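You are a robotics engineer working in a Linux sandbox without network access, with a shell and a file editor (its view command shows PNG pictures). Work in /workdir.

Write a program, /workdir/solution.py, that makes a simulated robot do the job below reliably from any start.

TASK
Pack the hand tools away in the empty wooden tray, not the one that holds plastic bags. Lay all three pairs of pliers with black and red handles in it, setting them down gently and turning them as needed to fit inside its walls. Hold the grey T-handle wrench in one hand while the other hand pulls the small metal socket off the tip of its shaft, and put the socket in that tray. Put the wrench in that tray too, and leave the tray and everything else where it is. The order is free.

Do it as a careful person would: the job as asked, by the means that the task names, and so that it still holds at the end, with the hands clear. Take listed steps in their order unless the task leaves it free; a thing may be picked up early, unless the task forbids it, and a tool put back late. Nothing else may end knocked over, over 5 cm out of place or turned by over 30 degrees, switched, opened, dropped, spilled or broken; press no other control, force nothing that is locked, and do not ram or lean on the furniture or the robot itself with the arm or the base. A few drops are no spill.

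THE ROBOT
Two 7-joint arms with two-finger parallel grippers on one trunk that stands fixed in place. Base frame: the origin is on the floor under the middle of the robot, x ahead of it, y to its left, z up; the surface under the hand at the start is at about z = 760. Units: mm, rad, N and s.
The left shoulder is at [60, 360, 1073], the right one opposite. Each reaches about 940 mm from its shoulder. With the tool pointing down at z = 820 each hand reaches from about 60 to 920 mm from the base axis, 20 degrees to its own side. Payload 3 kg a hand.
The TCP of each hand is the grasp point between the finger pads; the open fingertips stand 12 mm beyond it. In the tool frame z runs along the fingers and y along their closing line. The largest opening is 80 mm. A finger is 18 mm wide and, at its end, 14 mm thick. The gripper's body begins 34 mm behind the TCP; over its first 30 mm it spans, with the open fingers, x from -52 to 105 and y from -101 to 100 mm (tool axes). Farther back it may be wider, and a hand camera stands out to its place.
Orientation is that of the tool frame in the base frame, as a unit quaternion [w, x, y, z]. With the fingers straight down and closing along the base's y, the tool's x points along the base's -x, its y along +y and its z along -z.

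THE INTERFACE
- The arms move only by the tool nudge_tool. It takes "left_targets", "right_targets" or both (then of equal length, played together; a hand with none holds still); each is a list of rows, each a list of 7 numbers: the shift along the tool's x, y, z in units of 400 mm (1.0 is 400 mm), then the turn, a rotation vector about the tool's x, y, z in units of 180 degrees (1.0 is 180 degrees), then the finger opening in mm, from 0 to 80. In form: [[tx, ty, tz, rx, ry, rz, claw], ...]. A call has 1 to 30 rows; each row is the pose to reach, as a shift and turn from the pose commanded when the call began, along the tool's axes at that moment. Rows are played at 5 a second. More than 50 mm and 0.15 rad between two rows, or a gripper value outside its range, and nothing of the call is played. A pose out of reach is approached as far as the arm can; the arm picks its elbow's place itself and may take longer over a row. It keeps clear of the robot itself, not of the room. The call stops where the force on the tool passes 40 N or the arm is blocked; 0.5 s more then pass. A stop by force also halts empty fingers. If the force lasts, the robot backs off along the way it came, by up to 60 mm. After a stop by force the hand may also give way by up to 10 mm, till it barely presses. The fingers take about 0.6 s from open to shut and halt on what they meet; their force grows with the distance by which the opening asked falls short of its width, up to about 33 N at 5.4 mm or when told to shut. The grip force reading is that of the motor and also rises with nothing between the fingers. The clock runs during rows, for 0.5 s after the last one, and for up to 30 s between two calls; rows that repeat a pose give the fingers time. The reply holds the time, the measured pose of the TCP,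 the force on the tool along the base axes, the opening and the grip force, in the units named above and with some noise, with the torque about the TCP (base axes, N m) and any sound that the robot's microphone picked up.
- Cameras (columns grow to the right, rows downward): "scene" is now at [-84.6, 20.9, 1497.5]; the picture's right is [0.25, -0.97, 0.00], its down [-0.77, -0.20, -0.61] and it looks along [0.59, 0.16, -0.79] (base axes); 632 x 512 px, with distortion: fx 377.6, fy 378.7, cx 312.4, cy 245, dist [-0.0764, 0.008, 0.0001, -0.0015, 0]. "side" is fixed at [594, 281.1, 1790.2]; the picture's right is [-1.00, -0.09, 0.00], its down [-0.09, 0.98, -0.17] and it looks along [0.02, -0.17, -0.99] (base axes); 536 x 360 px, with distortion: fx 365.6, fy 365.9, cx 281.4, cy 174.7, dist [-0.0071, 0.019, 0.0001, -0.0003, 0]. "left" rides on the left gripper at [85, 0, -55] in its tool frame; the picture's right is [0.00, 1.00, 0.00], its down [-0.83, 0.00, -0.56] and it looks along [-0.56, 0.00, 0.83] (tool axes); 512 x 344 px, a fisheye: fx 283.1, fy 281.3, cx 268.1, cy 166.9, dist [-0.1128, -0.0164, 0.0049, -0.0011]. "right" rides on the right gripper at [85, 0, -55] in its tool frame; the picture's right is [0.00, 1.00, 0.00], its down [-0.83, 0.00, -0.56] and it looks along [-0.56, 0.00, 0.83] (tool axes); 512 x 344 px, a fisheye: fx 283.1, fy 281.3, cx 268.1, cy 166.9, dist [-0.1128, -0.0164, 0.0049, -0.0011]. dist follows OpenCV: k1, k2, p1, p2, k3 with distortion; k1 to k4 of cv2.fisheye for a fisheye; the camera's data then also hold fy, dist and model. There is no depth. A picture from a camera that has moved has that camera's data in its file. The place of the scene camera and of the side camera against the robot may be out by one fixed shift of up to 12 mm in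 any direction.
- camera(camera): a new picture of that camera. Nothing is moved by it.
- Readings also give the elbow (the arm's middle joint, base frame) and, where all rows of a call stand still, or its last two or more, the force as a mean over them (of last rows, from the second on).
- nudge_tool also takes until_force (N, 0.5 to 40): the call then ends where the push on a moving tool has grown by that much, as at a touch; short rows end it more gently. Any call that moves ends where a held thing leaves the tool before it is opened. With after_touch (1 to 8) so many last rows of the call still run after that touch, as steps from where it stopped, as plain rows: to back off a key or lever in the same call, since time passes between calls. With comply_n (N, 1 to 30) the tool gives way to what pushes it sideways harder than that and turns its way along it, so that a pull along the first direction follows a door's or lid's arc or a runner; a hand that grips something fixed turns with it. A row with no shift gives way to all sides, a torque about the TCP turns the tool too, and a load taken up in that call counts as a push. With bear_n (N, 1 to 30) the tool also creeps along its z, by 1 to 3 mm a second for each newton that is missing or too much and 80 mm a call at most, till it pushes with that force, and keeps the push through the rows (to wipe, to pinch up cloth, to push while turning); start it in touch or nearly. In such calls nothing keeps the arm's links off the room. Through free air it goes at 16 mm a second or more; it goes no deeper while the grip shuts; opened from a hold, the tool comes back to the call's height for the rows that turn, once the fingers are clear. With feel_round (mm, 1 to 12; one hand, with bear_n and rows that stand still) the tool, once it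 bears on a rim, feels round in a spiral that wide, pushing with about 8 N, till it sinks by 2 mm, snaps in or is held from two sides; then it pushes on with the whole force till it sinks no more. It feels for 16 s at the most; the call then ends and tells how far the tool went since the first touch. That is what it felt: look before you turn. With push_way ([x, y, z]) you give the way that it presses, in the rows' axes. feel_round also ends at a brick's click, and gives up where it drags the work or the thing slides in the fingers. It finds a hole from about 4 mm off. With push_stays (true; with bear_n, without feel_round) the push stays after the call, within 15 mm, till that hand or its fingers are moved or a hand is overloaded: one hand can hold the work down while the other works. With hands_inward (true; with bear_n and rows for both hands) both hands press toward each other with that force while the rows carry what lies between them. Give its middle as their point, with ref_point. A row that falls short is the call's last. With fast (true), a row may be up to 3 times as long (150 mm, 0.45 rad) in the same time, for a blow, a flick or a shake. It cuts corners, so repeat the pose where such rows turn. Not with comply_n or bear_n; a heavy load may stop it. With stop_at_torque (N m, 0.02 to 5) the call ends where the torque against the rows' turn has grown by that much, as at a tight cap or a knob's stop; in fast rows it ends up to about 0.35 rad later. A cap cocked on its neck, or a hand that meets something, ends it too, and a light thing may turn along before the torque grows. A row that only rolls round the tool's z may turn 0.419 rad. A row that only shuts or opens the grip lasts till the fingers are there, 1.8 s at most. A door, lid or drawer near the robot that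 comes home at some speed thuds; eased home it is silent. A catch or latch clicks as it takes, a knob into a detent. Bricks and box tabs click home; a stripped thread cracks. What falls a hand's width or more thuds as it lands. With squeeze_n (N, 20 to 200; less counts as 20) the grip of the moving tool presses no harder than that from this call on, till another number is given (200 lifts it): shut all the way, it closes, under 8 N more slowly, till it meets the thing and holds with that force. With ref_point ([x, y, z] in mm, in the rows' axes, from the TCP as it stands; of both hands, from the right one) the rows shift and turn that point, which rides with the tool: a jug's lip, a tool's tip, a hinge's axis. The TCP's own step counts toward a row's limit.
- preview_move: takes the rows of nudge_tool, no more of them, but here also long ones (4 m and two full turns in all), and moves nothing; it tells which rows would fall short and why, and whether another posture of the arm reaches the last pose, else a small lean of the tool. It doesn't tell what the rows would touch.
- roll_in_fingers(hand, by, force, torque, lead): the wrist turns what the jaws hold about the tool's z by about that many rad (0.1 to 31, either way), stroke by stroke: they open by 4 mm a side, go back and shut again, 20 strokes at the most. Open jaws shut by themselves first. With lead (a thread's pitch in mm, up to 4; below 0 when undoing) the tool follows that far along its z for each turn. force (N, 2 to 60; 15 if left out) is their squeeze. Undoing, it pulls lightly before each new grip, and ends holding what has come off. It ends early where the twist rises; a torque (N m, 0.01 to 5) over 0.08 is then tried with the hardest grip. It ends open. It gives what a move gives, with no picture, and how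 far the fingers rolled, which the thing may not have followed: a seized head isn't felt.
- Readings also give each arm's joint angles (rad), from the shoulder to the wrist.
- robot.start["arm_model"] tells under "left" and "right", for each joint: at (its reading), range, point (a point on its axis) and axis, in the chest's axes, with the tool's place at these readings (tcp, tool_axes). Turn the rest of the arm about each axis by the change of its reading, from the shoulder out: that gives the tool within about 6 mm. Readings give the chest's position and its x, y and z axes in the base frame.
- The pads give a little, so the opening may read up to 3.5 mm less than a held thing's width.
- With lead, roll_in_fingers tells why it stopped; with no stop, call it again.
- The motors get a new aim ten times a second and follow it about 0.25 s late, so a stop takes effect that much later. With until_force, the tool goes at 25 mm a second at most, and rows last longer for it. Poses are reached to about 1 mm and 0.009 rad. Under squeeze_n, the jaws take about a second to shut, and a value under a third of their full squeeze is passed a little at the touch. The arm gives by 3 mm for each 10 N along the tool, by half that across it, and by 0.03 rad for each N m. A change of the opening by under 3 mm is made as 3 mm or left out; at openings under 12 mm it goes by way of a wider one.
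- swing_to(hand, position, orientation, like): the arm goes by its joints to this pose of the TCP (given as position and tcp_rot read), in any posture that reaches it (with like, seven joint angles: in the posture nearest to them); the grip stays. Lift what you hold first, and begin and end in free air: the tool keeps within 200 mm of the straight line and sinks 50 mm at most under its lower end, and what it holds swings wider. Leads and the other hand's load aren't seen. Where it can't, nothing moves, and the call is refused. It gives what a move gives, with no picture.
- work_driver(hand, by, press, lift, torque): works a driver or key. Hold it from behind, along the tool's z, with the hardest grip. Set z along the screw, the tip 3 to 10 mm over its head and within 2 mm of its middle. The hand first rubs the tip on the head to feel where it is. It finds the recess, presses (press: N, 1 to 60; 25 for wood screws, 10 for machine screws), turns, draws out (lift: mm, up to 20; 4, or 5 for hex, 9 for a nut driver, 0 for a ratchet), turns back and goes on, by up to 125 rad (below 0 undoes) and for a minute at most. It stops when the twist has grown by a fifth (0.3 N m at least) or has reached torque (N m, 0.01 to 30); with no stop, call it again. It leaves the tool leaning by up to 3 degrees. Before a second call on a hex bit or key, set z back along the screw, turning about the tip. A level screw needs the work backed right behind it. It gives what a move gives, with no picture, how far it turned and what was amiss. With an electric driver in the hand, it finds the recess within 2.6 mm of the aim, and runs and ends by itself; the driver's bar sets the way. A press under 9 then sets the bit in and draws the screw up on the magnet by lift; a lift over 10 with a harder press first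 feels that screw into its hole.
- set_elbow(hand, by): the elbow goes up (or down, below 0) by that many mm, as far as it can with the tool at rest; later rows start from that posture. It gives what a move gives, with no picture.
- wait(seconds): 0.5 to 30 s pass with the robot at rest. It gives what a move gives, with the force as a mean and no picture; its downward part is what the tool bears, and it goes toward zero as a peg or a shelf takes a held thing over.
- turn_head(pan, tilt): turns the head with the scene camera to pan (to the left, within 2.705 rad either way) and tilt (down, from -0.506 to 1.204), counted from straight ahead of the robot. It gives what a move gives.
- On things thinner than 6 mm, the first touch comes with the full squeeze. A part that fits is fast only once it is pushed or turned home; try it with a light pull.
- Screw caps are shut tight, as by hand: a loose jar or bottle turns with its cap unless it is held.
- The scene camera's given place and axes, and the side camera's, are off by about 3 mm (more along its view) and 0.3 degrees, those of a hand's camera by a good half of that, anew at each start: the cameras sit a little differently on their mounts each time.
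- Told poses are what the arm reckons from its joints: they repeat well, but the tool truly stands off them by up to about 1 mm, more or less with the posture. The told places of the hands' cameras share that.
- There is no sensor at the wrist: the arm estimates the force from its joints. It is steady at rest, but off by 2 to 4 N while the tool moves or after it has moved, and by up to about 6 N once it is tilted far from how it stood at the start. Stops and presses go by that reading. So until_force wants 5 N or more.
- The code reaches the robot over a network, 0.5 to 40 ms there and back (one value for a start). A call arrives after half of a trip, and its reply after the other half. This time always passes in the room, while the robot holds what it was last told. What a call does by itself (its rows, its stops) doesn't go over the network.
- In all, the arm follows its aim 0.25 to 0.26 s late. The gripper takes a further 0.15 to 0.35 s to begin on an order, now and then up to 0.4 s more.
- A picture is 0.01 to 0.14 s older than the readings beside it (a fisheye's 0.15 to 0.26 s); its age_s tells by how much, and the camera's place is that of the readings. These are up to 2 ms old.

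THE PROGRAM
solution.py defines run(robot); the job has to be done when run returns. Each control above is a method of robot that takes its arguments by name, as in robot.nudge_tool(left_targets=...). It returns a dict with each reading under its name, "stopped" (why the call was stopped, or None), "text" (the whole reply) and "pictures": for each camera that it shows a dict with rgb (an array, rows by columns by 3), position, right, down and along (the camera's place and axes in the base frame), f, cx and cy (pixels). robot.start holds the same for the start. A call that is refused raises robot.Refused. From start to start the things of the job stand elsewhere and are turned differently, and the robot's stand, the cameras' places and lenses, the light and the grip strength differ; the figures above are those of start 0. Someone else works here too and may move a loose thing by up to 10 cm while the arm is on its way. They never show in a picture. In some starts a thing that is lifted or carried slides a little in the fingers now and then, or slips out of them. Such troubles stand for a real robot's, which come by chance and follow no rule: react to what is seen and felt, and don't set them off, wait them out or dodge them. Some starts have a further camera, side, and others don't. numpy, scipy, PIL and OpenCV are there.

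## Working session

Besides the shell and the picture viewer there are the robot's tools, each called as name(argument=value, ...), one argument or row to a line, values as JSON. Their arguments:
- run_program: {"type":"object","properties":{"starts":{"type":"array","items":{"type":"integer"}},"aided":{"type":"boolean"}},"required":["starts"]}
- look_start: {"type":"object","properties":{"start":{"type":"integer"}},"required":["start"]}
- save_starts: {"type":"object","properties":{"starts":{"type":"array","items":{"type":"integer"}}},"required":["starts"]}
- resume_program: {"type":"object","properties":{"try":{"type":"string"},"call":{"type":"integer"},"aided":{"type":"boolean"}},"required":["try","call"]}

Start 0 reads:
time_s: 0.0
left_position: [531.0, 361.6, 1142.7]
left_tcp_rot: [0.001, 0.0, 1.0, 0.0]
left_contact_force: [0.0, 0.0, 0.0]
left_torque: [0.0, 0.0, 0.0]
left_finger_gap: 79.9
left_gripper_force: 0.0
left_joint angles: [0.002, -0.276, -0.005, 2.187, -0.002, 1.23, -0.002]
left_elbow: [53.0, 360.1, 1400.0]
right_position: [668.5, -130.4, 1130.1]
right_tcp_rot: [0.0, 0.0, 1.0, 0.0]
right_contact_force: [0.0, 0.0, 0.0]
right_torque: [0.0, 0.0, 0.0]
right_finger_gap: 79.9
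right_gripper_force: 0.1
right_joint angles: [0.302, 0.293, 0.068, 1.527, -0.021, 1.321, 0.374]
right_elbow: [220.8, -304.1, 1352.0]
chest position: [0.0, -0.0, 1073.0]
chest axes: [[1.0, -0.0002, 0.0], [0.0002, 1.0, 0.0], [0.0, 0.0, 1.0]]
head pan, tilt: [0.258, 0.915]
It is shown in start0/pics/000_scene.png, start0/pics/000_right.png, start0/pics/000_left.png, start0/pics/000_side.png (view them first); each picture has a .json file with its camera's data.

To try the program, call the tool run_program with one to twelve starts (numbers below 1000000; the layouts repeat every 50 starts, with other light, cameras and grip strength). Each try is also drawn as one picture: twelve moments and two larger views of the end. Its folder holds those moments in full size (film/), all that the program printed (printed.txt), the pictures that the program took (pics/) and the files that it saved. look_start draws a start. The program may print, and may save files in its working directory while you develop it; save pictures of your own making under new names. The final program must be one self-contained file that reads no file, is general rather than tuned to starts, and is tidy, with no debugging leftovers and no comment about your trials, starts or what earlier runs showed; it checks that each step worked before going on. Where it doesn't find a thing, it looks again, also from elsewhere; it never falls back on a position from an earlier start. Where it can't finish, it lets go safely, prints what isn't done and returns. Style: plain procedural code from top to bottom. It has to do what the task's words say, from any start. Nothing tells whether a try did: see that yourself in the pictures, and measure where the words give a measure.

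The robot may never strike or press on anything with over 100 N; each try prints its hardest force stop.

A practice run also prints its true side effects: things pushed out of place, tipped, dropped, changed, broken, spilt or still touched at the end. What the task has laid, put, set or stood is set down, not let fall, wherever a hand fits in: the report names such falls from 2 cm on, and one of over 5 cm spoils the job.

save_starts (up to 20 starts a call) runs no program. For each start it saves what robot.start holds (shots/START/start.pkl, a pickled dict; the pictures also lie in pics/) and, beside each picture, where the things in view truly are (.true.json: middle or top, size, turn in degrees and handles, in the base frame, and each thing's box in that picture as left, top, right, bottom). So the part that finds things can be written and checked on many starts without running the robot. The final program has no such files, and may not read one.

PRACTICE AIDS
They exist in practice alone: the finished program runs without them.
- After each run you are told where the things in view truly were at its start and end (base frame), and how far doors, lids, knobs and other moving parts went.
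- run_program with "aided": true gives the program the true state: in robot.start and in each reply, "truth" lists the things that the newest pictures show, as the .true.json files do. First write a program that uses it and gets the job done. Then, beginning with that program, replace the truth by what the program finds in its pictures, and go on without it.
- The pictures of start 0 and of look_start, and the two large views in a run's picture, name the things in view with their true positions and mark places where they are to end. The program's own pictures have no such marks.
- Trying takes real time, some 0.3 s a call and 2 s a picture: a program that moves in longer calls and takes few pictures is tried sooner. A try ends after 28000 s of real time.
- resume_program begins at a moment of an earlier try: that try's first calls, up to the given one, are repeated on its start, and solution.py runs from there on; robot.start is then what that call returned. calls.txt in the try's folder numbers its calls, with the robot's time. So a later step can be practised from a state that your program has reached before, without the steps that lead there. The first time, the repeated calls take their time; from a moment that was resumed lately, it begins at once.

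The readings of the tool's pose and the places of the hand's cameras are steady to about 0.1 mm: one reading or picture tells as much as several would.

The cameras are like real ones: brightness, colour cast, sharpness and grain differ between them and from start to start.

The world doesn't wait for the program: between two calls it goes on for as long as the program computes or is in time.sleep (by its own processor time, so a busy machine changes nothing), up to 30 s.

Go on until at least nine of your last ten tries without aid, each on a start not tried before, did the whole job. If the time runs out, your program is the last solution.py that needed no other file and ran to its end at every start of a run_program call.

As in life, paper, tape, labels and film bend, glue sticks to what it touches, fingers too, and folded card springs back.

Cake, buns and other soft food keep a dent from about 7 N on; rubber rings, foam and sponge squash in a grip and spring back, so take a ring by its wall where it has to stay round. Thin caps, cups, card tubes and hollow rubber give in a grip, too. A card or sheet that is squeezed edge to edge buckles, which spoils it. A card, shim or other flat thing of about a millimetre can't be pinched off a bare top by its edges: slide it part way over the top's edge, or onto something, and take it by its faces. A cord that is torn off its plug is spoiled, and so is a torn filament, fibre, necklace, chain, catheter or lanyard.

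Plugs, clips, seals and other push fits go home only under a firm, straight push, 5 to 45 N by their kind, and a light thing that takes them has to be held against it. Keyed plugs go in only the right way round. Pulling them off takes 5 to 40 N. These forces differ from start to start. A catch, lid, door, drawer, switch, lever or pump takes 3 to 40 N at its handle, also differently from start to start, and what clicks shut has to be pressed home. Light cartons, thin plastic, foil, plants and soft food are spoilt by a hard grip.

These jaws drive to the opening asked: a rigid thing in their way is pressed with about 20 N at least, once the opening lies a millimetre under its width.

```bash
cd /workdir; ls -laR . | head -50; nproc; free -g; python3 -c "import numpy, scipy, cv2, PIL, sys; print(sys.version, numpy.__version__, scipy.__version__, cv2.__version__, PIL.__version__)"; pip list 2>/dev/null | head -80
```

```text
.:
total 16
drwxr-xr-x  4 agent agent 4096 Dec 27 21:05 .
drwxr-xr-x 22 root  root  4096 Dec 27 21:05 ..
drwxr-xr-x  2 agent agent 4096 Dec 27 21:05 pics
drwxr-xr-x  3 agent agent 4096 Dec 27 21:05 start0

./pics:
total 8
drwxr-xr-x 2 agent agent 4096 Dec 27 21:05 .
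drwxr-xr-x 4 agent agent 4096 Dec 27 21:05 ..

./start0:
total 12
drwxr-xr-x 3 agent agent 4096 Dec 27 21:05 .
drwxr-xr-x 4 agent agent 4096 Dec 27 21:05 ..
drwxr-xr-x 2 agent agent 4096 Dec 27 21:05 pics

./start0/pics:
total 1484
drwxr-xr-x 2 agent agent   4096 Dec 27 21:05 .
drwxr-xr-x 3 agent agent   4096 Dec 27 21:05 ..
-rw-r--r-- 1 agent agent    269 Jan  1  1970 000_left.json
-rw-r--r-- 1 agent agent 293587 Jan  1  1970 000_left.png
-rw-r--r-- 1 agent agent    273 Jan  1  1970 000_right.json
-rw-r--r-- 1 agent agent 310811 Jan  1  1970 000_right.png
-rw-r--r-- 1 agent agent    270 Jan  1  1970 000_scene.json
-rw-r--r-- 1 agent agent 539045 Jan  1  1970 000_scene.png
-rw-r--r-- 1 agent agent    273 Jan  1  1970 000_side.json
-rw-r--r-- 1 agent agent 345169 Jan  1  1970 000_side.png
2
               total        used        free      shared  buff/cache   available
Mem:               3           0           3           0           0           3
Swap:              0           0           0
3.13.15 (main, Aug  5 2026, 12:25:43) [GCC 15.3.0] 2.3.5 1.16.1 4.12.0 12.3.0
```

View /workdir/start0/pics/000_scene.png

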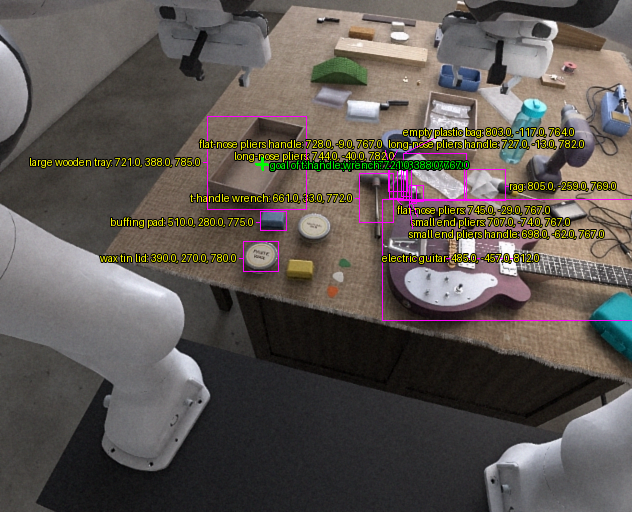

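View /workdir/start0/pics/000_right.png

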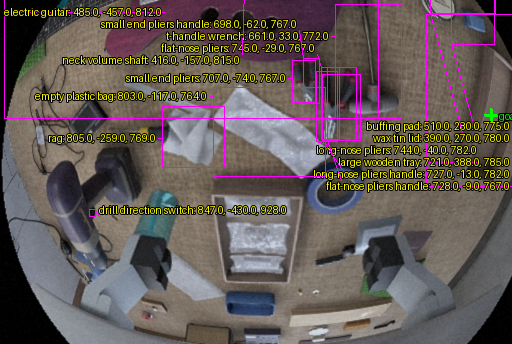

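View /workdir/start0/pics/000_left.png

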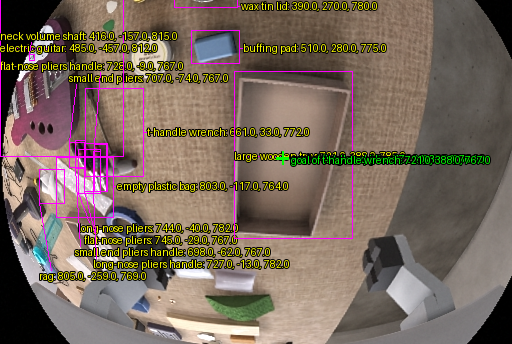

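View /workdir/start0/pics/000_side.png

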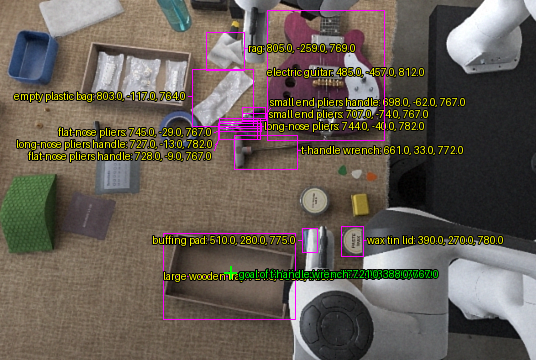

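save_starts(
  starts=[0,1,2,3,4,5,6,7,8,9,10,11,12,13,14,15,16,17,18,19],
)

```text
shots/0: start.pkl, pics/000_scene.true.json, pics/000_right.true.json, pics/000_left.true.json, pics/000_side.true.json
shots/1: start.pkl, pics/000_scene.true.json, pics/000_right.true.json, pics/000_left.true.json, pics/000_side.true.json
shots/2: start.pkl, pics/000_scene.true.json, pics/000_right.true.json, pics/000_left.true.json, pics/000_side.true.json
shots/3: start.pkl, pics/000_scene.true.json, pics/000_right.true.json, pics/000_left.true.json, pics/000_side.true.json
shots/4: start.pkl, pics/000_scene.true.json, pics/000_right.true.json, pics/000_left.true.json, pics/000_side.true.json
shots/5: start.pkl, pics/000_scene.true.json, pics/000_right.true.json, pics/000_left.true.json, pics/000_side.true.json
shots/6: start.pkl, pics/000_scene.true.json, pics/000_right.true.json, pics/000_left.true.json, pics/000_side.true.json
shots/7: start.pkl, pics/000_scene.true.json, pics/000_right.true.json, pics/000_left.true.json, pics/000_side.true.json
shots/8: start.pkl, pics/000_scene.true.json, pics/000_right.true.json, pics/000_left.true.json, pics/000_side.true.json
shots/9: start.pkl, pics/000_scene.true.json, pics/000_right.true.json, pics/000_left.true.json, pics/000_side.true.json
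shots/10: start.pkl, pics/000_scene.true.json, pics/000_right.true.json, pics/000_left.true.json, pics/000_side.true.json
shots/11: start.pkl, pics/000_scene.true.json, pics/000_right.true.json, pics/000_left.true.json, pics/000_side.true.json
shots/12: start.pkl, pics/000_scene.true.json, pics/000_right.true.json, pics/000_left.true.json, pics/000_side.true.json
shots/13: start.pkl, pics/000_scene.true.json, pics/000_right.true.json, pics/000_left.true.json, pics/000_side.true.json
shots/14: start.pkl, pics/000_scene.true.json, pics/000_right.true.json, pics/000_left.true.json, pics/000_side.true.json
shots/15: start.pkl, pics/000_scene.true.json, pics/000_right.true.json, pics/000_left.true.json, pics/000_side.true.json
shots/16: start.pkl, pics/000_scene.true.json, pics/000_right.true.json, pics/000_left.true.json, pics/000_side.true.json
shots/17: start.pkl, pics/000_scene.true.json, pics/000_right.true.json, pics/000_left.true.json, pics/000_side.true.json
shots/18: start.pkl, pics/000_scene.true.json, pics/000_right.true.json, pics/000_left.true.json, pics/000_side.true.json
shots/19: start.pkl, pics/000_scene.true.json, pics/000_right.true.json, pics/000_left.true.json, pics/000_side.true.json
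```

```bash
cd /workdir; cat start0/pics/*.json; ls -R shots | head -40
```

```text
{"position": [446.0, 360.7, 1197.5], "right": [0.0001, 1.0, 0.0003], "down": [0.827, -0.0003, 0.5622], "along": [0.5622, 0.0002, -0.827], "f": 283.1, "cx": 268.1, "cy": 166.9, "fy": 281.3, "dist": [-0.1128, -0.0164, 0.0049, -0.0011], "model": "fisheye", "age_s": 0.215}{"position": [582.6, -130.6, 1184.9], "right": [-0.0003, 1.0, 0.0006], "down": [0.8276, -0.0001, 0.5615], "along": [0.5615, 0.0006, -0.8276], "f": 283.1, "cx": 268.1, "cy": 166.9, "fy": 281.3, "dist": [-0.1128, -0.0164, 0.0049, -0.0011], "model": "fisheye", "age_s": 0.231}{"position": [-84.6, 20.9, 1497.5], "right": [0.2544, -0.9671, 0.0], "down": [-0.7662, -0.2016, -0.6101], "along": [0.59, 0.1552, -0.7923], "f": 377.6, "cx": 312.4, "cy": 245.0, "fy": 378.7, "dist": [-0.0764, 0.008, 0.0001, -0.0015, 0], "model": "radial", "age_s": 0.02}{"position": [594.0, 281.1, 1790.2], "right": [-0.9959, -0.0903, 0.0], "down": [-0.089, 0.9815, -0.1695], "along": [0.0153, -0.1688, -0.9855], "f": 365.6, "cx": 281.4, "cy": 174.7, "fy": 365.9, "dist": [-0.0071, 0.019, 0.0001, -0.0003, 0], "model": "radial", "age_s": 0.03}shots:
0
1
10
11
12
13
14
15
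16
17
18
19
2
3
4
5
6
7
8
9

shots/0:
pics
start.pkl

shots/0/pics:
000_left.json
000_left.png
000_left.true.json
000_right.json
000_right.png
000_right.true.json
000_scene.json
000_scene.png
000_scene.true.json
000_side.json
000_side.png
000_side.true.json
```

save_starts(
  starts=[20,21,22,23,24,25,26,27,28,29,30,31,32,33,34,35,36,37,38,39],
)

```text
shots/20: start.pkl, pics/000_scene.true.json, pics/000_right.true.json, pics/000_left.true.json, pics/000_side.true.json
shots/21: start.pkl, pics/000_scene.true.json, pics/000_right.true.json, pics/000_left.true.json, pics/000_side.true.json
shots/22: start.pkl, pics/000_scene.true.json, pics/000_right.true.json, pics/000_left.true.json, pics/000_side.true.json
shots/23: start.pkl, pics/000_scene.true.json, pics/000_right.true.json, pics/000_left.true.json, pics/000_side.true.json
shots/24: start.pkl, pics/000_scene.true.json, pics/000_right.true.json, pics/000_left.true.json, pics/000_side.true.json
shots/25: start.pkl, pics/000_scene.true.json, pics/000_right.true.json, pics/000_left.true.json, pics/000_side.true.json
shots/26: start.pkl, pics/000_scene.true.json, pics/000_right.true.json, pics/000_left.true.json, pics/000_side.true.json
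shots/27: start.pkl, pics/000_scene.true.json, pics/000_right.true.json, pics/000_left.true.json, pics/000_side.true.json
shots/28: start.pkl, pics/000_scene.true.json, pics/000_right.true.json, pics/000_left.true.json, pics/000_side.true.json
shots/29: start.pkl, pics/000_scene.true.json, pics/000_right.true.json, pics/000_left.true.json, pics/000_side.true.json
shots/30: start.pkl, pics/000_scene.true.json, pics/000_right.true.json, pics/000_left.true.json, pics/000_side.true.json
shots/31: start.pkl, pics/000_scene.true.json, pics/000_right.true.json, pics/000_left.true.json, pics/000_side.true.json
shots/32: start.pkl, pics/000_scene.true.json, pics/000_right.true.json, pics/000_left.true.json, pics/000_side.true.json
shots/33: start.pkl, pics/000_scene.true.json, pics/000_right.true.json, pics/000_left.true.json, pics/000_side.true.json
shots/34: start.pkl, pics/000_scene.true.json, pics/000_right.true.json, pics/000_left.true.json, pics/000_side.true.json
shots/35: start.pkl, pics/000_scene.true.json, pics/000_right.true.json, pics/000_left.true.json, pics/000_side.true.json
shots/36: start.pkl, pics/000_scene.true.json, pics/000_right.true.json, pics/000_left.true.json, pics/000_side.true.json
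shots/37: start.pkl, pics/000_scene.true.json, pics/000_right.true.json, pics/000_left.true.json, pics/000_side.true.json
shots/38: start.pkl, pics/000_scene.true.json, pics/000_right.true.json, pics/000_left.true.json, pics/000_side.true.json
shots/39: start.pkl, pics/000_scene.true.json, pics/000_right.true.json, pics/000_left.true.json, pics/000_side.true.json
```

```bash
cd /workdir; cat shots/0/pics/000_scene.true.json; echo; python3 -c "
import pickle
s=pickle.load(open('shots/0/start.pkl','rb'))
for k,v in s.items():
    if k=='pictures':
        for c,p in v.items(): print(c,{a:(b if a!='rgb' else b.shape) for a,b in p.items()})
    else: print(k,':',v)
"
```

```text
{"time_s": 0.0, "things": [{"name": "long-nose pliers", "centre": [744.0, -40.0, 782.0], "size": [114.0, 39.0, 15.0], "yaw": -5.0, "tilt": 0, "foot_top_z": [775.0, 789.0], "box": [401, 166, 411, 196]}, {"name": "large wooden tray", "top": [721.0, 388.0, 764.0], "size": [151.0, 306.0], "yaw": 85.0}, {"name": "flat-nose pliers", "centre": [745.0, -29.0, 767.0], "size": [126.0, 32.0, 15.0], "yaw": 0.0, "tilt": 0, "foot_top_z": [760.0, 775.0], "box": [397, 167, 406, 200]}, {"name": "small end pliers", "centre": [707.0, -74.0, 767.0], "size": [70.0, 26.0, 15.0], "yaw": 11.0, "tilt": 0, "foot_top_z": [760.0, 775.0], "box": [411, 185, 423, 201]}, {"name": "t-handle wrench", "centre": [661.0, 33.0, 772.0], "size": [96.0, 28.0, 181.0], "yaw": -80.0, "tilt": 92, "foot_top_z": [755.0, 788.0], "box": [359, 173, 393, 222]}, {"name": "large wooden tray", "centre": [721.0, 388.0, 785.0], "size": [165.0, 320.0, 50.0], "yaw": 85.0, "tilt": 0, "foot_top_z": [760.0, 810.0], "box": [207, 116, 306, 209]}, {"name": "small end pliers handle", "centre": [698.0, -62.0, 767.0], "moves": "turns", "axis": [0.0, 0.0, -1.0], "pivot":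 [729.0, -65.0, 767.0], "now": 0.0, "shut_open": [0.0, 32.0], "box": [409, 185, 416, 203]}, {"name": "long-nose pliers handle", "centre": [727.0, -13.0, 782.0], "moves": "turns", "axis": [0.0, 0.0, -1.0], "pivot": [758.0, -30.0, 782.0], "now": -0.0, "shut_open": [0.0, 32.0], "box": [388, 166, 407, 191]}, {"name": "buffing pad", "centre": [510.0, 280.0, 775.0], "size": [62.0, 42.0, 30.0], "yaw": -80.0, "tilt": 0, "foot_top_z": [760.0, 790.0], "box": [260, 211, 286, 230]}, {"name": "flat-nose pliers handle", "centre": [728.0, -9.0, 767.0], "moves": "turns", "axis": [0.0, 0.0, -1.0], "pivot": [774.0, -21.0, 767.0], "now": 0.0, "shut_open": [0.0, 32.0], "box": [389, 167, 403, 198]}, {"name": "empty plastic bag", "centre": [803.0, -117.0, 764.0], "corners": [[895.0, -68.0, 769.0], [837.0, -13.0, 766.0], [713.0, -174.0, 766.0], [776.0, -220.0, 760.0]], "top_z": 774.0, "own_corners": [[837.0, -13.0, 766.0], [713.0, -174.0, 766.0], [776.0, -220.0, 760.0], [895.0, -68.0, 769.0]], "lies_open": 0.91, "box": [403, 153, 466, 200]}, {"name": "electric guitar", "centre": [485.0, -457.0, 812.0], "size": [856.0, 74.0, 594.0], "yaw": -118.0, "tilt": 91, "foot_top_z": [757.0, 867.0], "box": [382, 199, 654, 320]}, {"name": "wax tin lid", "centre": [390.0, 270.0, 780.0], "size": [82.0, 82.0, 9.0], "yaw": -90.0, "tilt": 0, "foot_top_z": [775.0, 784.0], "box": [243, 241, 278, 271]}, {"name": "drill direction switch", "centre": [847.0, -430.0, 928.0], "handles": [[848.0, -451.0, 928.0]], "moves": "slides", "axis": [0.02, -1.0, 0.0], "now": -4.0, "shut_open": [-4.0, 4.0]}, {"name": "neck volume shaft", "centre": [416.0, -157.0, 815.0], "handles": [[416.0, -157.0, 816.0]], "moves": "turns", "axis": [0.0, -0.03, -1.0], "pivot": [416.0, -158.0, 805.0], "now": 0.0, "shut_open": [0.0, 300.0]}, {"name":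 "rag", "centre": [805.0, -259.0, 769.0], "corners": [[870.0, -239.0, 761.0], [808.0, -205.0, 766.0], [749.0, -284.0, 767.0], [819.0, -318.0, 782.0]], "top_z": 789.0, "own_corners": [[825.0, -288.0, 774.0], [753.0, -224.0, 773.0], [819.0, -318.0, 782.0], [870.0, -239.0, 761.0]], "lies_open": 0.4, "box": [464, 169, 505, 200]}]}
stopped : None
text : time_s: 0.0
left_position: [531.0, 361.6, 1142.7]
left_tcp_rot: [0.001, 0.0, 1.0, 0.0]
left_contact_force: [0.0, 0.0, 0.0]
left_torque: [0.0, 0.0, 0.0]
left_finger_gap: 79.9
left_gripper_force: 0.0
left_joint angles: [0.002, -0.276, -0.005, 2.187, -0.002, 1.23, -0.002]
left_elbow: [53.0, 360.1, 1400.0]
right_position: [668.5, -130.4, 1130.1]
right_tcp_rot: [0.0, 0.0, 1.0, 0.0]
right_contact_force: [0.0, 0.0, 0.0]
right_torque: [0.0, 0.0, 0.0]
right_finger_gap: 79.9
right_gripper_force: 0.1
right_joint angles: [0.302, 0.293, 0.068, 1.527, -0.021, 1.321, 0.374]
right_elbow: [220.8, -304.1, 1352.0]
chest position: [0.0, -0.0, 1073.0]
chest axes: [[1.0, -0.0002, 0.0], [0.0002, 1.0, 0.0], [0.0, 0.0, 1.0]]
head pan, tilt: [0.258, 0.915]
time_s : 0.0
left_position : [531.0, 361.6, 1142.7]
left_tcp_rot : [0.001, 0.0, 1.0, 0.0]
left_contact_force : [0.0, 0.0, 0.0]
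left_torque : [0.0, 0.0, 0.0]
left_finger_gap : 79.9
left_gripper_force : 0.0
left_joint angles : [0.002, -0.276, -0.005, 2.187, -0.002, 1.23, -0.002]
left_elbow : [53.0, 360.1, 1400.0]
right_position : [668.5, -130.4, 1130.1]
right_tcp_rot : [0.0, 0.0, 1.0, 0.0]
right_contact_force : [0.0, 0.0, 0.0]
right_torque : [0.0, 0.0, 0.0]
right_finger_gap : 79.9
right_gripper_force : 0.1
right_joint angles : [0.302, 0.293, 0.068, 1.527, -0.021, 1.321, 0.374]
right_elbow : [220.8, -304.1, 1352.0]
chest position : [0.0, -0.0, 1073.0]
chest axes : [[1.0, -0.0002, 0.0], [0.0002, 1.0, 0.0], [0.0, 0.0, 1.0]]
head pan, tilt : [0.258, 0.915]
scene {'position': array([ -84.6,   20.9, 1497.5]), 'right': array([ 0.2544, -0.9671,  0.    ]), 'down': array([-0.7662, -0.2016, -0.6101]), 'along': array([ 0.59  ,  0.1552, -0.7923]), 'f': 377.6, 'cx': 312.4, 'cy': 245.0, 'fy': 378.7, 'dist': array([-0.0764,  0.008 ,  0.0001, -0.0015,  0.    ]), 'model': 'radial', 'age_s': 0.02, 'rgb': (512, 632, 3)}
right {'position': array([ 582.6, -130.6, 1184.9]), 'right': array([-3.e-04,  1.e+00,  6.e-04]), 'down': array([ 8.276e-01, -1.000e-04,  5.615e-01]), 'along': array([ 5.615e-01,  6.000e-04, -8.276e-01]), 'f': 283.1, 'cx': 268.1, 'cy': 166.9, 'fy': 281.3, 'dist': array([-0.1128, -0.0164,  0.0049, -0.0011]), 'model': 'fisheye', 'age_s': 0.231, 'rgb': (344, 512, 3)}
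left {'position': array([ 446. ,  360.7, 1197.5]), 'right': array([1.e-04, 1.e+00, 3.e-04]), 'down': array([ 8.270e-01, -3.000e-04,  5.622e-01]), 'along': array([ 5.622e-01,  2.000e-04, -8.270e-01]), 'f': 283.1, 'cx': 268.1, 'cy': 166.9, 'fy': 281.3, 'dist': array([-0.1128, -0.0164,  0.0049, -0.0011]), 'model': 'fisheye', 'age_s': 0.215, 'rgb': (344, 512, 3)}
side {'position': array([ 594. ,  281.1, 1790.2]), 'right': array([-0.9959, -0.0903,  0.    ]), 'down': array([-0.089 ,  0.9815, -0.1695]), 'along': array([ 0.0153, -0.1688, -0.9855]), 'f': 365.6, 'cx': 281.4, 'cy': 174.7, 'fy': 365.9, 'dist': array([-0.0071,  0.019 ,  0.0001, -0.0003,  0.    ]), 'model': 'radial', 'age_s': 0.03, 'rgb': (360, 536, 3)}
arm_model : {'left': {'at': [0.00122, -0.27594, -0.00454, 2.1862, -0.00087, 1.23046, -0.00244], 'range': [[-2.86234, 2.86234], [-1.72788, 1.72788], [-2.86234, 2.86234], [0.10472, 3.03687], [-2.86234, 2.86234], [-0.57596, 3.12414], [-3.64774, 2.07694]], 'point': [[60.0, 360.0, 0.0], [60.0, 360.0, 0.0], [-26.1, 360.1, 304.0], [53.3, 360.4, 326.5], [442.8, 361.5, 276.5], [442.8, 361.5, 276.5], [530.9, 361.7, 169.6]], 'axis': [[0.0, 0.0, -1.0], [0.0013, 1.0, 0.0], [0.2725, -0.0004, -0.9622], [-0.003, 1.0, -0.0012], [-0.9429, -0.0024, 0.3329], [-0.0027, 1.0, -0.0004], [-0.0009, 0.0004, 1.0]], 'slides': [False, False, False, False, False, False, False], 'tcp': [531.0, 361.7, 69.6], 'tool_axes': [[-1.0, -0.0002, -0.0009], [-0.0002, 1.0, -0.0004], [0.0009, -0.0004, -1.0]]}, 'right': {'at': [0.30281, 0.29269, 0.06842, 1.52786, -0.02042, 1.32174, 0.3728], 'range': [[-2.86234, 2.86234], [-1.72788, 1.72788], [-2.86234, 2.86234], [0.10472, 3.03687], [-2.86234, 2.86234], [-0.57596, 3.12414], [-3.64774, 2.07694]], 'point': [[60.0, -360.0, 0.0], [60.0, -360.0, 0.0], [147.0, -332.8, 302.6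], [220.6, -303.9, 278.8], [586.6, -162.3, 264.1], [586.6, -162.3, 264.1], [668.6, -130.2, 157.0]], 'axis': [[0.0, 0.0, 1.0], [-0.2982, 0.9545, 0.0], [0.2754, 0.086, 0.9575], [-0.36, 0.9327, 0.0197], [0.9023, 0.3535, -0.2466], [-0.3648, 0.9311, -0.0001], [-0.0001, -0.0002, -1.0]], 'slides': [False, False, False, False, False, False, False], 'tcp': [668.5, -130.2, 57.0], 'tool_axes': [[-1.0, -0.0007, 0.0001], [-0.0007, 1.0, -0.0002], [-0.0001, -0.0002, -1.0]]}}
```

save_starts(
  starts=[40,41,42,43,44,45,46,47,48,49],
)

```text
shots/40: start.pkl, pics/000_scene.true.json, pics/000_right.true.json, pics/000_left.true.json, pics/000_side.true.json
shots/41: start.pkl, pics/000_scene.true.json, pics/000_right.true.json, pics/000_left.true.json, pics/000_side.true.json
shots/42: start.pkl, pics/000_scene.true.json, pics/000_right.true.json, pics/000_left.true.json, pics/000_side.true.json
shots/43: start.pkl, pics/000_scene.true.json, pics/000_right.true.json, pics/000_left.true.json, pics/000_side.true.json
shots/44: start.pkl, pics/000_scene.true.json, pics/000_right.true.json, pics/000_left.true.json, pics/000_side.true.json
shots/45: start.pkl, pics/000_scene.true.json, pics/000_right.true.json, pics/000_left.true.json, pics/000_side.true.json
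shots/46: start.pkl, pics/000_scene.true.json, pics/000_right.true.json, pics/000_left.true.json, pics/000_side.true.json
shots/47: start.pkl, pics/000_scene.true.json, pics/000_right.true.json, pics/000_left.true.json, pics/000_side.true.json
shots/48: start.pkl, pics/000_scene.true.json, pics/000_right.true.json, pics/000_left.true.json, pics/000_side.true.json
shots/49: start.pkl, pics/000_scene.true.json, pics/000_right.true.json, pics/000_left.true.json, pics/000_side.true.json
```

```bash
cd /workdir; mkdir -p dev; cat > dev/list.py <<'E'
import json,glob,pickle,sys
for s in range(50):
    th={}
    for f in sorted(glob.glob(f'shots/{s}/pics/*.true.json')):
        for t in json.load(open(f))['things']:
            if 'size' in t and 'centre' in t: th[t['name']]=t
    try: st=pickle.load(open(f'shots/{s}/start.pkl','rb'))
    except: continue
    print(s, list(st['pictures']), st['left_position'], st['right_position'], st['head pan, tilt'] if 'head pan, tilt' in st else None)
    for n in ['long-nose pliers','flat-nose pliers','small end pliers','t-handle wrench','large wooden tray']+[n for n in th if 'sock' in n]:
        t=th.get(n)
        if t: print('    ',n,t['centre'],t['size'],t['yaw'],t['tilt'],t['foot_top_z'])
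        else: print('    ',n,None)
E
python3 dev/list.py | head -130
python3 -c "
from PIL import Image
im=Image.open('shots/0/pics/000_right.png'); im.resize((1536,1032),Image.LANCZOS).save('dev/v.png')"
```

```text
0 ['scene', 'right', 'left', 'side'] [531.0, 361.6, 1142.7] [668.5, -130.4, 1130.1] [0.258, 0.915]
     long-nose pliers [744.0, -40.0, 782.0] [114.0, 39.0, 15.0] -5.0 0 [775.0, 789.0]
     flat-nose pliers [745.0, -29.0, 767.0] [126.0, 32.0, 15.0] 0.0 0 [760.0, 775.0]
     small end pliers [707.0, -74.0, 767.0] [70.0, 26.0, 15.0] 11.0 0 [760.0, 775.0]
     t-handle wrench [661.0, 33.0, 772.0] [96.0, 28.0, 181.0] -80.0 92 [755.0, 788.0]
     large wooden tray [721.0, 388.0, 785.0] [165.0, 320.0, 50.0] 85.0 0 [760.0, 810.0]
1 ['scene', 'right', 'left', 'side'] [635.5, 274.3, 1138.0] [664.5, -207.1, 1113.6] [-0.049, 0.972]
     long-nose pliers [644.0, -140.0, 782.0] [114.0, 39.0, 15.0] -5.0 0 [775.0, 789.0]
     flat-nose pliers [645.0, -129.0, 767.0] [126.0, 32.0, 15.0] 0.0 0 [760.0, 775.0]
     small end pliers [607.0, -174.0, 767.0] [70.0, 26.0, 15.0] 11.0 0 [760.0, 775.0]
     t-handle wrench [561.0, -67.0, 772.0] [96.0, 28.0, 181.0] -80.0 92 [755.0, 788.0]
     large wooden tray [741.0, 280.0, 785.0] [165.0, 320.0, 50.0] 17.0 0 [760.0, 810.0]
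2 ['scene', 'right', 'left', 'side'] [597.9, 245.5, 1093.2] [613.4, -144.0, 1095.1] [0.218, 0.777]
     long-nose pliers [744.0, -90.0, 782.0] [114.0, 39.0, 15.0] -5.0 0 [775.0, 789.0]
     flat-nose pliers [745.0, -79.0, 767.0] [126.0, 32.0, 15.0] 0.0 0 [760.0, 775.0]
     small end pliers [707.0, -124.0, 767.0] [70.0, 26.0, 15.0] 11.0 0 [760.0, 775.0]
     t-handle wrench [661.0, -17.0, 772.0] [96.0, 28.0, 181.0] -80.0 92 [755.0, 788.0]
     large wooden tray [842.0, 251.0, 785.0] [165.0, 320.0, 50.0] -87.0 0 [760.0, 810.0]
     nut socket [551.0, -38.0, 769.0] [17.0, 16.0, 43.0] -80.0 92 [760.0, 777.0]
3 ['scene', 'right', 'left', 'side'] [539.1, 222.1, 1115.5] [596.9, -184.9, 1117.0] [0.141, 0.648]
     long-nose pliers [644.0, -90.0, 782.0] [114.0, 39.0, 15.0] -5.0 0 [775.0, 789.0]
     flat-nose pliers [645.0, -79.0, 767.0] [126.0, 32.0, 15.0] 0.0 0 [760.0, 775.0]
     small end pliers [607.0, -124.0, 767.0] [70.0, 26.0, 15.0] 11.0 0 [760.0, 775.0]
     t-handle wrench [561.0, -17.0, 772.0] [96.0, 28.0, 181.0] -80.0 92 [755.0, 788.0]
     large wooden tray [632.0, 186.0, 785.0] [165.0, 320.0, 50.0] -84.0 0 [760.0, 810.0]
4 ['scene', 'right', 'left', 'side'] [436.6, 293.0, 1101.5] [609.6, -216.8, 1103.4] [0.258, 0.691]
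     long-nose pliers [644.0, -90.0, 782.0] [114.0, 39.0, 15.0] -5.0 0 [775.0, 789.0]
     flat-nose pliers [645.0, -79.0, 767.0] [126.0, 32.0, 15.0] 0.0 0 [760.0, 775.0]
     small end pliers [607.0, -124.0, 767.0] [70.0, 26.0, 15.0] 11.0 0 [760.0, 775.0]
     t-handle wrench [561.0, -17.0, 772.0] [96.0, 28.0, 181.0] -80.0 92 [755.0, 788.0]
     large wooden tray [738.0, 288.0, 785.0] [165.0, 320.0, 50.0] -150.0 0 [760.0, 810.0]
5 ['scene', 'right', 'left', 'side'] [498.3, 282.5, 1108.1] [643.3, -209.6, 1147.6] [0.361, 0.846]
     long-nose pliers [694.0, -90.0, 782.0] [114.0, 39.0, 15.0] -5.0 0 [775.0, 789.0]
     flat-nose pliers [695.0, -79.0, 767.0] [126.0, 32.0, 15.0] 0.0 0 [760.0, 775.0]
     small end pliers [657.0, -124.0, 767.0] [70.0, 26.0, 15.0] 11.0 0 [760.0, 775.0]
     t-handle wrench [611.0, -17.0, 772.0] [96.0, 28.0, 181.0] -80.0 92 [755.0, 788.0]
     large wooden tray [722.0, 274.0, 785.0] [165.0, 320.0, 50.0] 83.0 0 [760.0, 810.0]
6 ['scene', 'right', 'left', 'side'] [493.4, 293.4, 1042.5] [636.0, -125.1, 1055.4] [0.103, 0.684]
     long-nose pliers [694.0, -90.0, 782.0] [114.0, 39.0, 15.0] -5.0 0 [775.0, 789.0]
     flat-nose pliers [695.0, -79.0, 767.0] [126.0, 32.0, 15.0] 0.0 0 [760.0, 775.0]
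     small end pliers [657.0, -124.0, 767.0] [70.0, 26.0, 15.0] 11.0 0 [760.0, 775.0]
     t-handle wrench [611.0, -17.0, 772.0] [96.0, 28.0, 181.0] -80.0 92 [755.0, 788.0]
     large wooden tray [766.0, 314.0, 785.0] [165.0, 320.0, 50.0] 70.0 0 [760.0, 810.0]
     nut socket [501.0, -38.0, 769.0] [17.0, 16.0, 43.0] -80.0 92 [760.0, 777.0]
7 ['scene', 'right', 'left', 'side'] [553.0, 337.7, 1088.2] [499.0, -212.4, 1129.9] [0.031, 0.792]
     long-nose pliers [744.0, -90.0, 782.0] [114.0, 39.0, 15.0] -5.0 0 [775.0, 789.0]
     flat-nose pliers [745.0, -79.0, 767.0] [126.0, 32.0, 15.0] 0.0 0 [760.0, 775.0]
     small end pliers [707.0, -124.0, 767.0] [70.0, 26.0, 15.0] 11.0 0 [760.0, 775.0]
     t-handle wrench [661.0, -17.0, 772.0] [96.0, 28.0, 181.0] -80.0 92 [755.0, 788.0]
     large wooden tray [810.0, 250.0, 785.0] [165.0, 320.0, 50.0] -12.0 0 [760.0, 810.0]
     nut socket [551.0, -38.0, 769.0] [17.0, 16.0, 43.0] -80.0 92 [760.0, 777.0]
8 ['scene', 'right', 'left', 'side'] [509.6, 307.3, 1094.0] [572.8, -255.5, 1090.3] [0.312, 0.635]
     long-nose pliers [694.0, -90.0, 782.0] [114.0, 39.0, 15.0] -5.0 0 [775.0, 789.0]
     flat-nose pliers [695.0, -79.0, 767.0] [126.0, 32.0, 15.0] 0.0 0 [760.0, 775.0]
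     small end pliers [657.0, -124.0, 767.0] [70.0, 26.0, 15.0] 11.0 0 [760.0, 775.0]
     t-handle wrench [611.0, -17.0, 772.0] [96.0, 28.0, 181.0] -80.0 92 [755.0, 788.0]
     large wooden tray [718.0, 237.0, 785.0] [165.0, 320.0, 50.0] -65.0 0 [760.0, 810.0]
9 ['scene', 'right', 'left', 'side'] [484.2, 248.3, 1077.9] [591.9, -200.8, 1136.0] [0.134, 0.616]
     long-nose pliers [694.0, -140.0, 782.0] [114.0, 39.0, 15.0] -5.0 0 [775.0, 789.0]
     flat-nose pliers [695.0, -129.0, 767.0] [126.0, 32.0, 15.0] 0.0 0 [760.0, 775.0]
     small end pliers [657.0, -174.0, 767.0] [70.0, 26.0, 15.0] 11.0 0 [760.0, 775.0]
     t-handle wrench [611.0, -67.0, 772.0] [96.0, 28.0, 181.0] -80.0 92 [755.0, 788.0]
     large wooden tray [748.0, 265.0, 785.0] [165.0, 320.0, 50.0] 134.0 0 [760.0, 810.0]
     nut socket [501.0, -88.0, 769.0] [17.0, 16.0, 43.0] -80.0 92 [760.0, 777.0]
10 ['scene', 'right', 'left', 'side'] [622.7, 297.3, 1118.7] [588.6, -215.2, 1103.6] [0.047, 0.723]
     long-nose pliers [644.0, -140.0, 782.0] [114.0, 39.0, 15.0] -5.0 0 [775.0, 789.0]
     flat-nose pliers [645.0, -129.0, 767.0] [126.0, 32.0, 15.0] 0.0 0 [760.0, 775.0]
     small end pliers [607.0, -174.0, 767.0] [70.0, 26.0, 15.0] 11.0 0 [760.0, 775.0]
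     t-handle wrench [561.0, -67.0, 772.0] [96.0, 28.0, 181.0] -80.0 92 [755.0, 788.0]
     large wooden tray [690.0, 137.0, 785.0] [165.0, 320.0, 50.0] -76.0 0 [760.0, 810.0]
     nut socket [451.0, -88.0, 769.0] [17.0, 16.0, 43.0] -80.0 92 [760.0, 777.0]
11 ['scene', 'right', 'left', 'side'] [600.2, 234.1, 1079.6] [581.9, -230.8, 1059.5] [-0.148, 0.883]
     long-nose pliers [744.0, -90.0, 782.0] [114.0, 39.0, 15.0] -5.0 0 [775.0, 789.0]
     flat-nose pliers [745.0, -79.0, 767.0] [126.0, 32.0, 15.0] 0.0 0 [760.0, 775.0]
     small end pliers [707.0, -124.0, 767.0] [70.0, 26.0, 15.0] 11.0 0 [760.0, 775.0]
     t-handle wrench [661.0, -17.0, 772.0] [96.0, 28.0, 181.0] -80.0 92 [755.0, 788.0]
     large wooden tray [829.0, 210.0, 785.0] [165.0, 320.0, 50.0] 88.0 0 [760.0, 810.0]
12 ['scene', 'right', 'left', 'side'] [586.4, 316.2, 1107.9] [501.5, -181.2, 1059.1] [0.19, 0.773]
     long-nose pliers [694.0, -90.0, 782.0] [114.0, 39.0, 15.0] -5.0 0 [775.0, 789.0]
     flat-nose pliers [695.0, -79.0, 767.0] [126.0, 32.0, 15.0] 0.0 0 [760.0, 775.0]
     small end pliers [657.0, -124.0, 767.0] [70.0, 26.0, 15.0] 11.0 0 [760.0, 775.0]
     t-handle wrench [611.0, -17.0, 772.0] [96.0, 28.0, 181.0] -80.0 92 [755.0, 788.0]
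     large wooden tray [714.0, 270.0, 785.0] [165.0, 320.0, 50.0] 134.0 0 [760.0, 810.0]
     nut socket [501.0, -38.0, 769.0] [17.0, 16.0, 43.0] -80.0 92 [760.0, 777.0]
13 ['scene', 'right', 'left', 'side'] [626.2, 288.4, 1067.5] [501.1, -167.7, 1130.6] [0.031, 0.899]
     long-nose pliers [644.0, -140.0, 782.0] [114.0, 39.0, 15.0] -5.0 0 [775.0, 789.0]
     flat-nose pliers [645.0, -129.0, 767.0] [126.0, 32.0, 15.0] 0.0 0 [760.0, 775.0]
     small end pliers [607.0, -174.0, 767.0] [70.0, 26.0, 15.0] 11.0 0 [760.0, 775.0]
     t-handle wrench [561.0, -67.0, 772.0] [96.0, 28.0, 181.0] -80.0 92 [755.0, 788.0]
     large wooden tray [675.0, 157.0, 785.0] [165.0, 320.0, 50.0] 64.0 0 [760.0, 810.0]
     nut socket [451.0, -88.0, 769.0] [17.0, 16.0, 43.0] -80.0 92 [760.0, 777.0]
14 ['scene', 'right', 'left', 'side'] [461.7, 266.4, 1131.8] [561.0, -168.4, 1148.8] [0.199, 0.679]
     long-nose pliers [694.0, -90.0, 782.0] [114.0, 39.0, 15.0] -5.0 0 [775.0, 789.0]
     flat-nose pliers [695.0, -79.0, 767.0] [126.0, 32.0, 15.0] 0.0 0 [760.0, 775.0]
     small end pliers [657.0, -124.0, 767.0] [70.0, 26.0, 15.0] 11.0 0 [760.0, 775.0]
     t-handle wrench [611.0, -17.0, 772.0] [96.0, 28.0, 181.0] -80.0 92 [755.0, 788.0]
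     large wooden tray [664.0, 239.0, 785.0] [165.0, 320.0, 50.0] -166.0 0 [760.0, 810.0]
15 ['scene', 'right', 'left', 'side'] [468.0, 322.8, 1148.7] [599.8, -123.9, 1047.7] [0.353, 0.667]
     long-nose pliers [644.0, -40.0, 782.0] [114.0, 39.0, 15.0] -5.0 0 [775.0, 789.0]
     flat-nose pliers [645.0, -29.0, 767.0] [126.0, 32.0, 15.0] 0.0 0 [760.0, 775.0]
     small end pliers [607.0, -74.0, 767.0] [70.0, 26.0, 15.0] 11.0 0 [760.0, 775.0]
     t-handle wrench [561.0, 33.0, 772.0] [96.0, 28.0, 181.0] -80.0 92 [755.0, 788.0]
     large wooden tray [682.0, 368.0, 785.0] [165.0, 320.0, 50.0] -98.0 0 [760.0, 810.0]
     nut socket [451.0, 12.0, 769.0] [17.0, 16.0, 43.0] -80.0 92 [760.0, 777.0]
16 ['scene', 'right', 'left', 'side'] [480.9, 227.4, 1146.4] [662.8, -153.4, 1094.7] [0.316, 0.962]
     long-nose pliers [694.0, -90.0, 782.0] [114.0, 39.0, 15.0] -5.0 0 [775.0, 789.0]
     flat-nose pliers [695.0, -79.0, 767.0] [126.0, 32.0, 15.0] 0.0 0 [760.0, 775.0]
     small end pliers [657.0, -124.0, 767.0] [70.0, 26.0, 15.0] 11.0 0 [760.0, 775.0]
     t-handle wrench [611.0, -17.0, 772.0] [96.0, 28.0, 181.0] -80.0 92 [755.0, 788.0]
     large wooden tray [637.0, 339.0, 785.0] [165.0, 320.0, 50.0] 164.0 0 [760.0, 810.0]
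     nut socket [501.0, -38.0, 769.0] [17.0, 16.0, 43.0] -80.0 92 [760.0, 777.0]
17 ['scene', 'right', 'left', 'side'] [500.9, 279.1, 1071.5] [600.8, -122.8, 1110.4] [0.175, 0.559]
     long-nose pliers [744.0, -40.0, 782.0] [114.0, 39.0, 15.0] -5.0 0 [775.0, 789.0]
     flat-nose pliers [745.0, -29.0, 767.0] [126.0, 32.0, 15.0] 0.0 0 [760.0, 775.0]
     small end pliers [707.0, -74.0, 767.0] [70.0, 26.0, 15.0] 11.0 0 [760.0, 775.0]
     t-handle wrench [661.0, 33.0, 772.0] [96.0, 28.0, 181.0] -80.0 92 [755.0, 788.0]
     large wooden tray [779.0, 374.0, 785.0] [165.0, 320.0, 50.0] 68.0 0 [760.0, 810.0]
18 ['scene', 'right', 'left', 'side'] [522.0, 177.1, 1073.8] [634.7, -226.5, 1140.1] [0.215, 0.885]
     long-nose pliers [644.0, -140.0, 782.0] [114.0, 39.0, 15.0] -5.0 0 [775.0, 789.0]
     flat-nose pliers [645.0, -129.0, 767.0] [126.0, 32.0, 15.0] 0.0 0 [760.0, 775.0]
     small end pliers [607.0, -174.0, 767.0] [70.0, 26.0, 15.0] 11.0 0 [760.0, 775.0]
     t-handle wrench [561.0, -67.0, 772.0] [96.0, 28.0, 181.0] -80.0 92 [755.0, 788.0]
     large wooden tray [654.0, 222.0, 785.0] [165.0, 320.0, 50.0] 61.0 0 [760.0, 810.0]
19 ['scene', 'right', 'left', 'side'] [616.9, 314.2, 1065.4] [628.3, -228.2, 1082.8] [0.098, 0.925]
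     long-nose pliers [744.0, -90.0, 782.0] [114.0, 39.0, 15.0] -5.0 0 [775.0, 789.0]
     flat-nose pliers [745.0, -79.0, 767.0] [126.0, 32.0, 15.0] 0.0 0 [760.0, 775.0]
     small end pliers [707.0, -124.0, 767.0] [70.0, 26.0, 15.0] 11.0 0 [760.0, 775.0]
     t-handle wrench [661.0, -17.0, 772.0] [96.0, 28.0, 181.0] -80.0 92 [755.0, 788.0]
     large wooden tray [709.0, 246.0, 785.0] [165.0, 320.0, 50.0] 154.0 0 [760.0, 810.0]
20 ['scene', 'right', 'left', 'side'] [477.4, 222.5, 1091.3] [632.4, -199.0, 1074.6] [0.155, 0.822]Traceback (most recent call last):
  File "/workdir/dev/list.py", line 12, in <module>
    if t: print('    ',n,t['centre'],t['size'],t['yaw'],t['tilt'],t['foot_top_z'])
          ~~~~~^^^^^^^^^^^^^^^^^^^^^^^^^^^^^^^^^^^^^^^^^^^^^^^^^^^^^^^^^^^^^^^^^^^
BrokenPipeError: [Errno 32] Broken pipe
```

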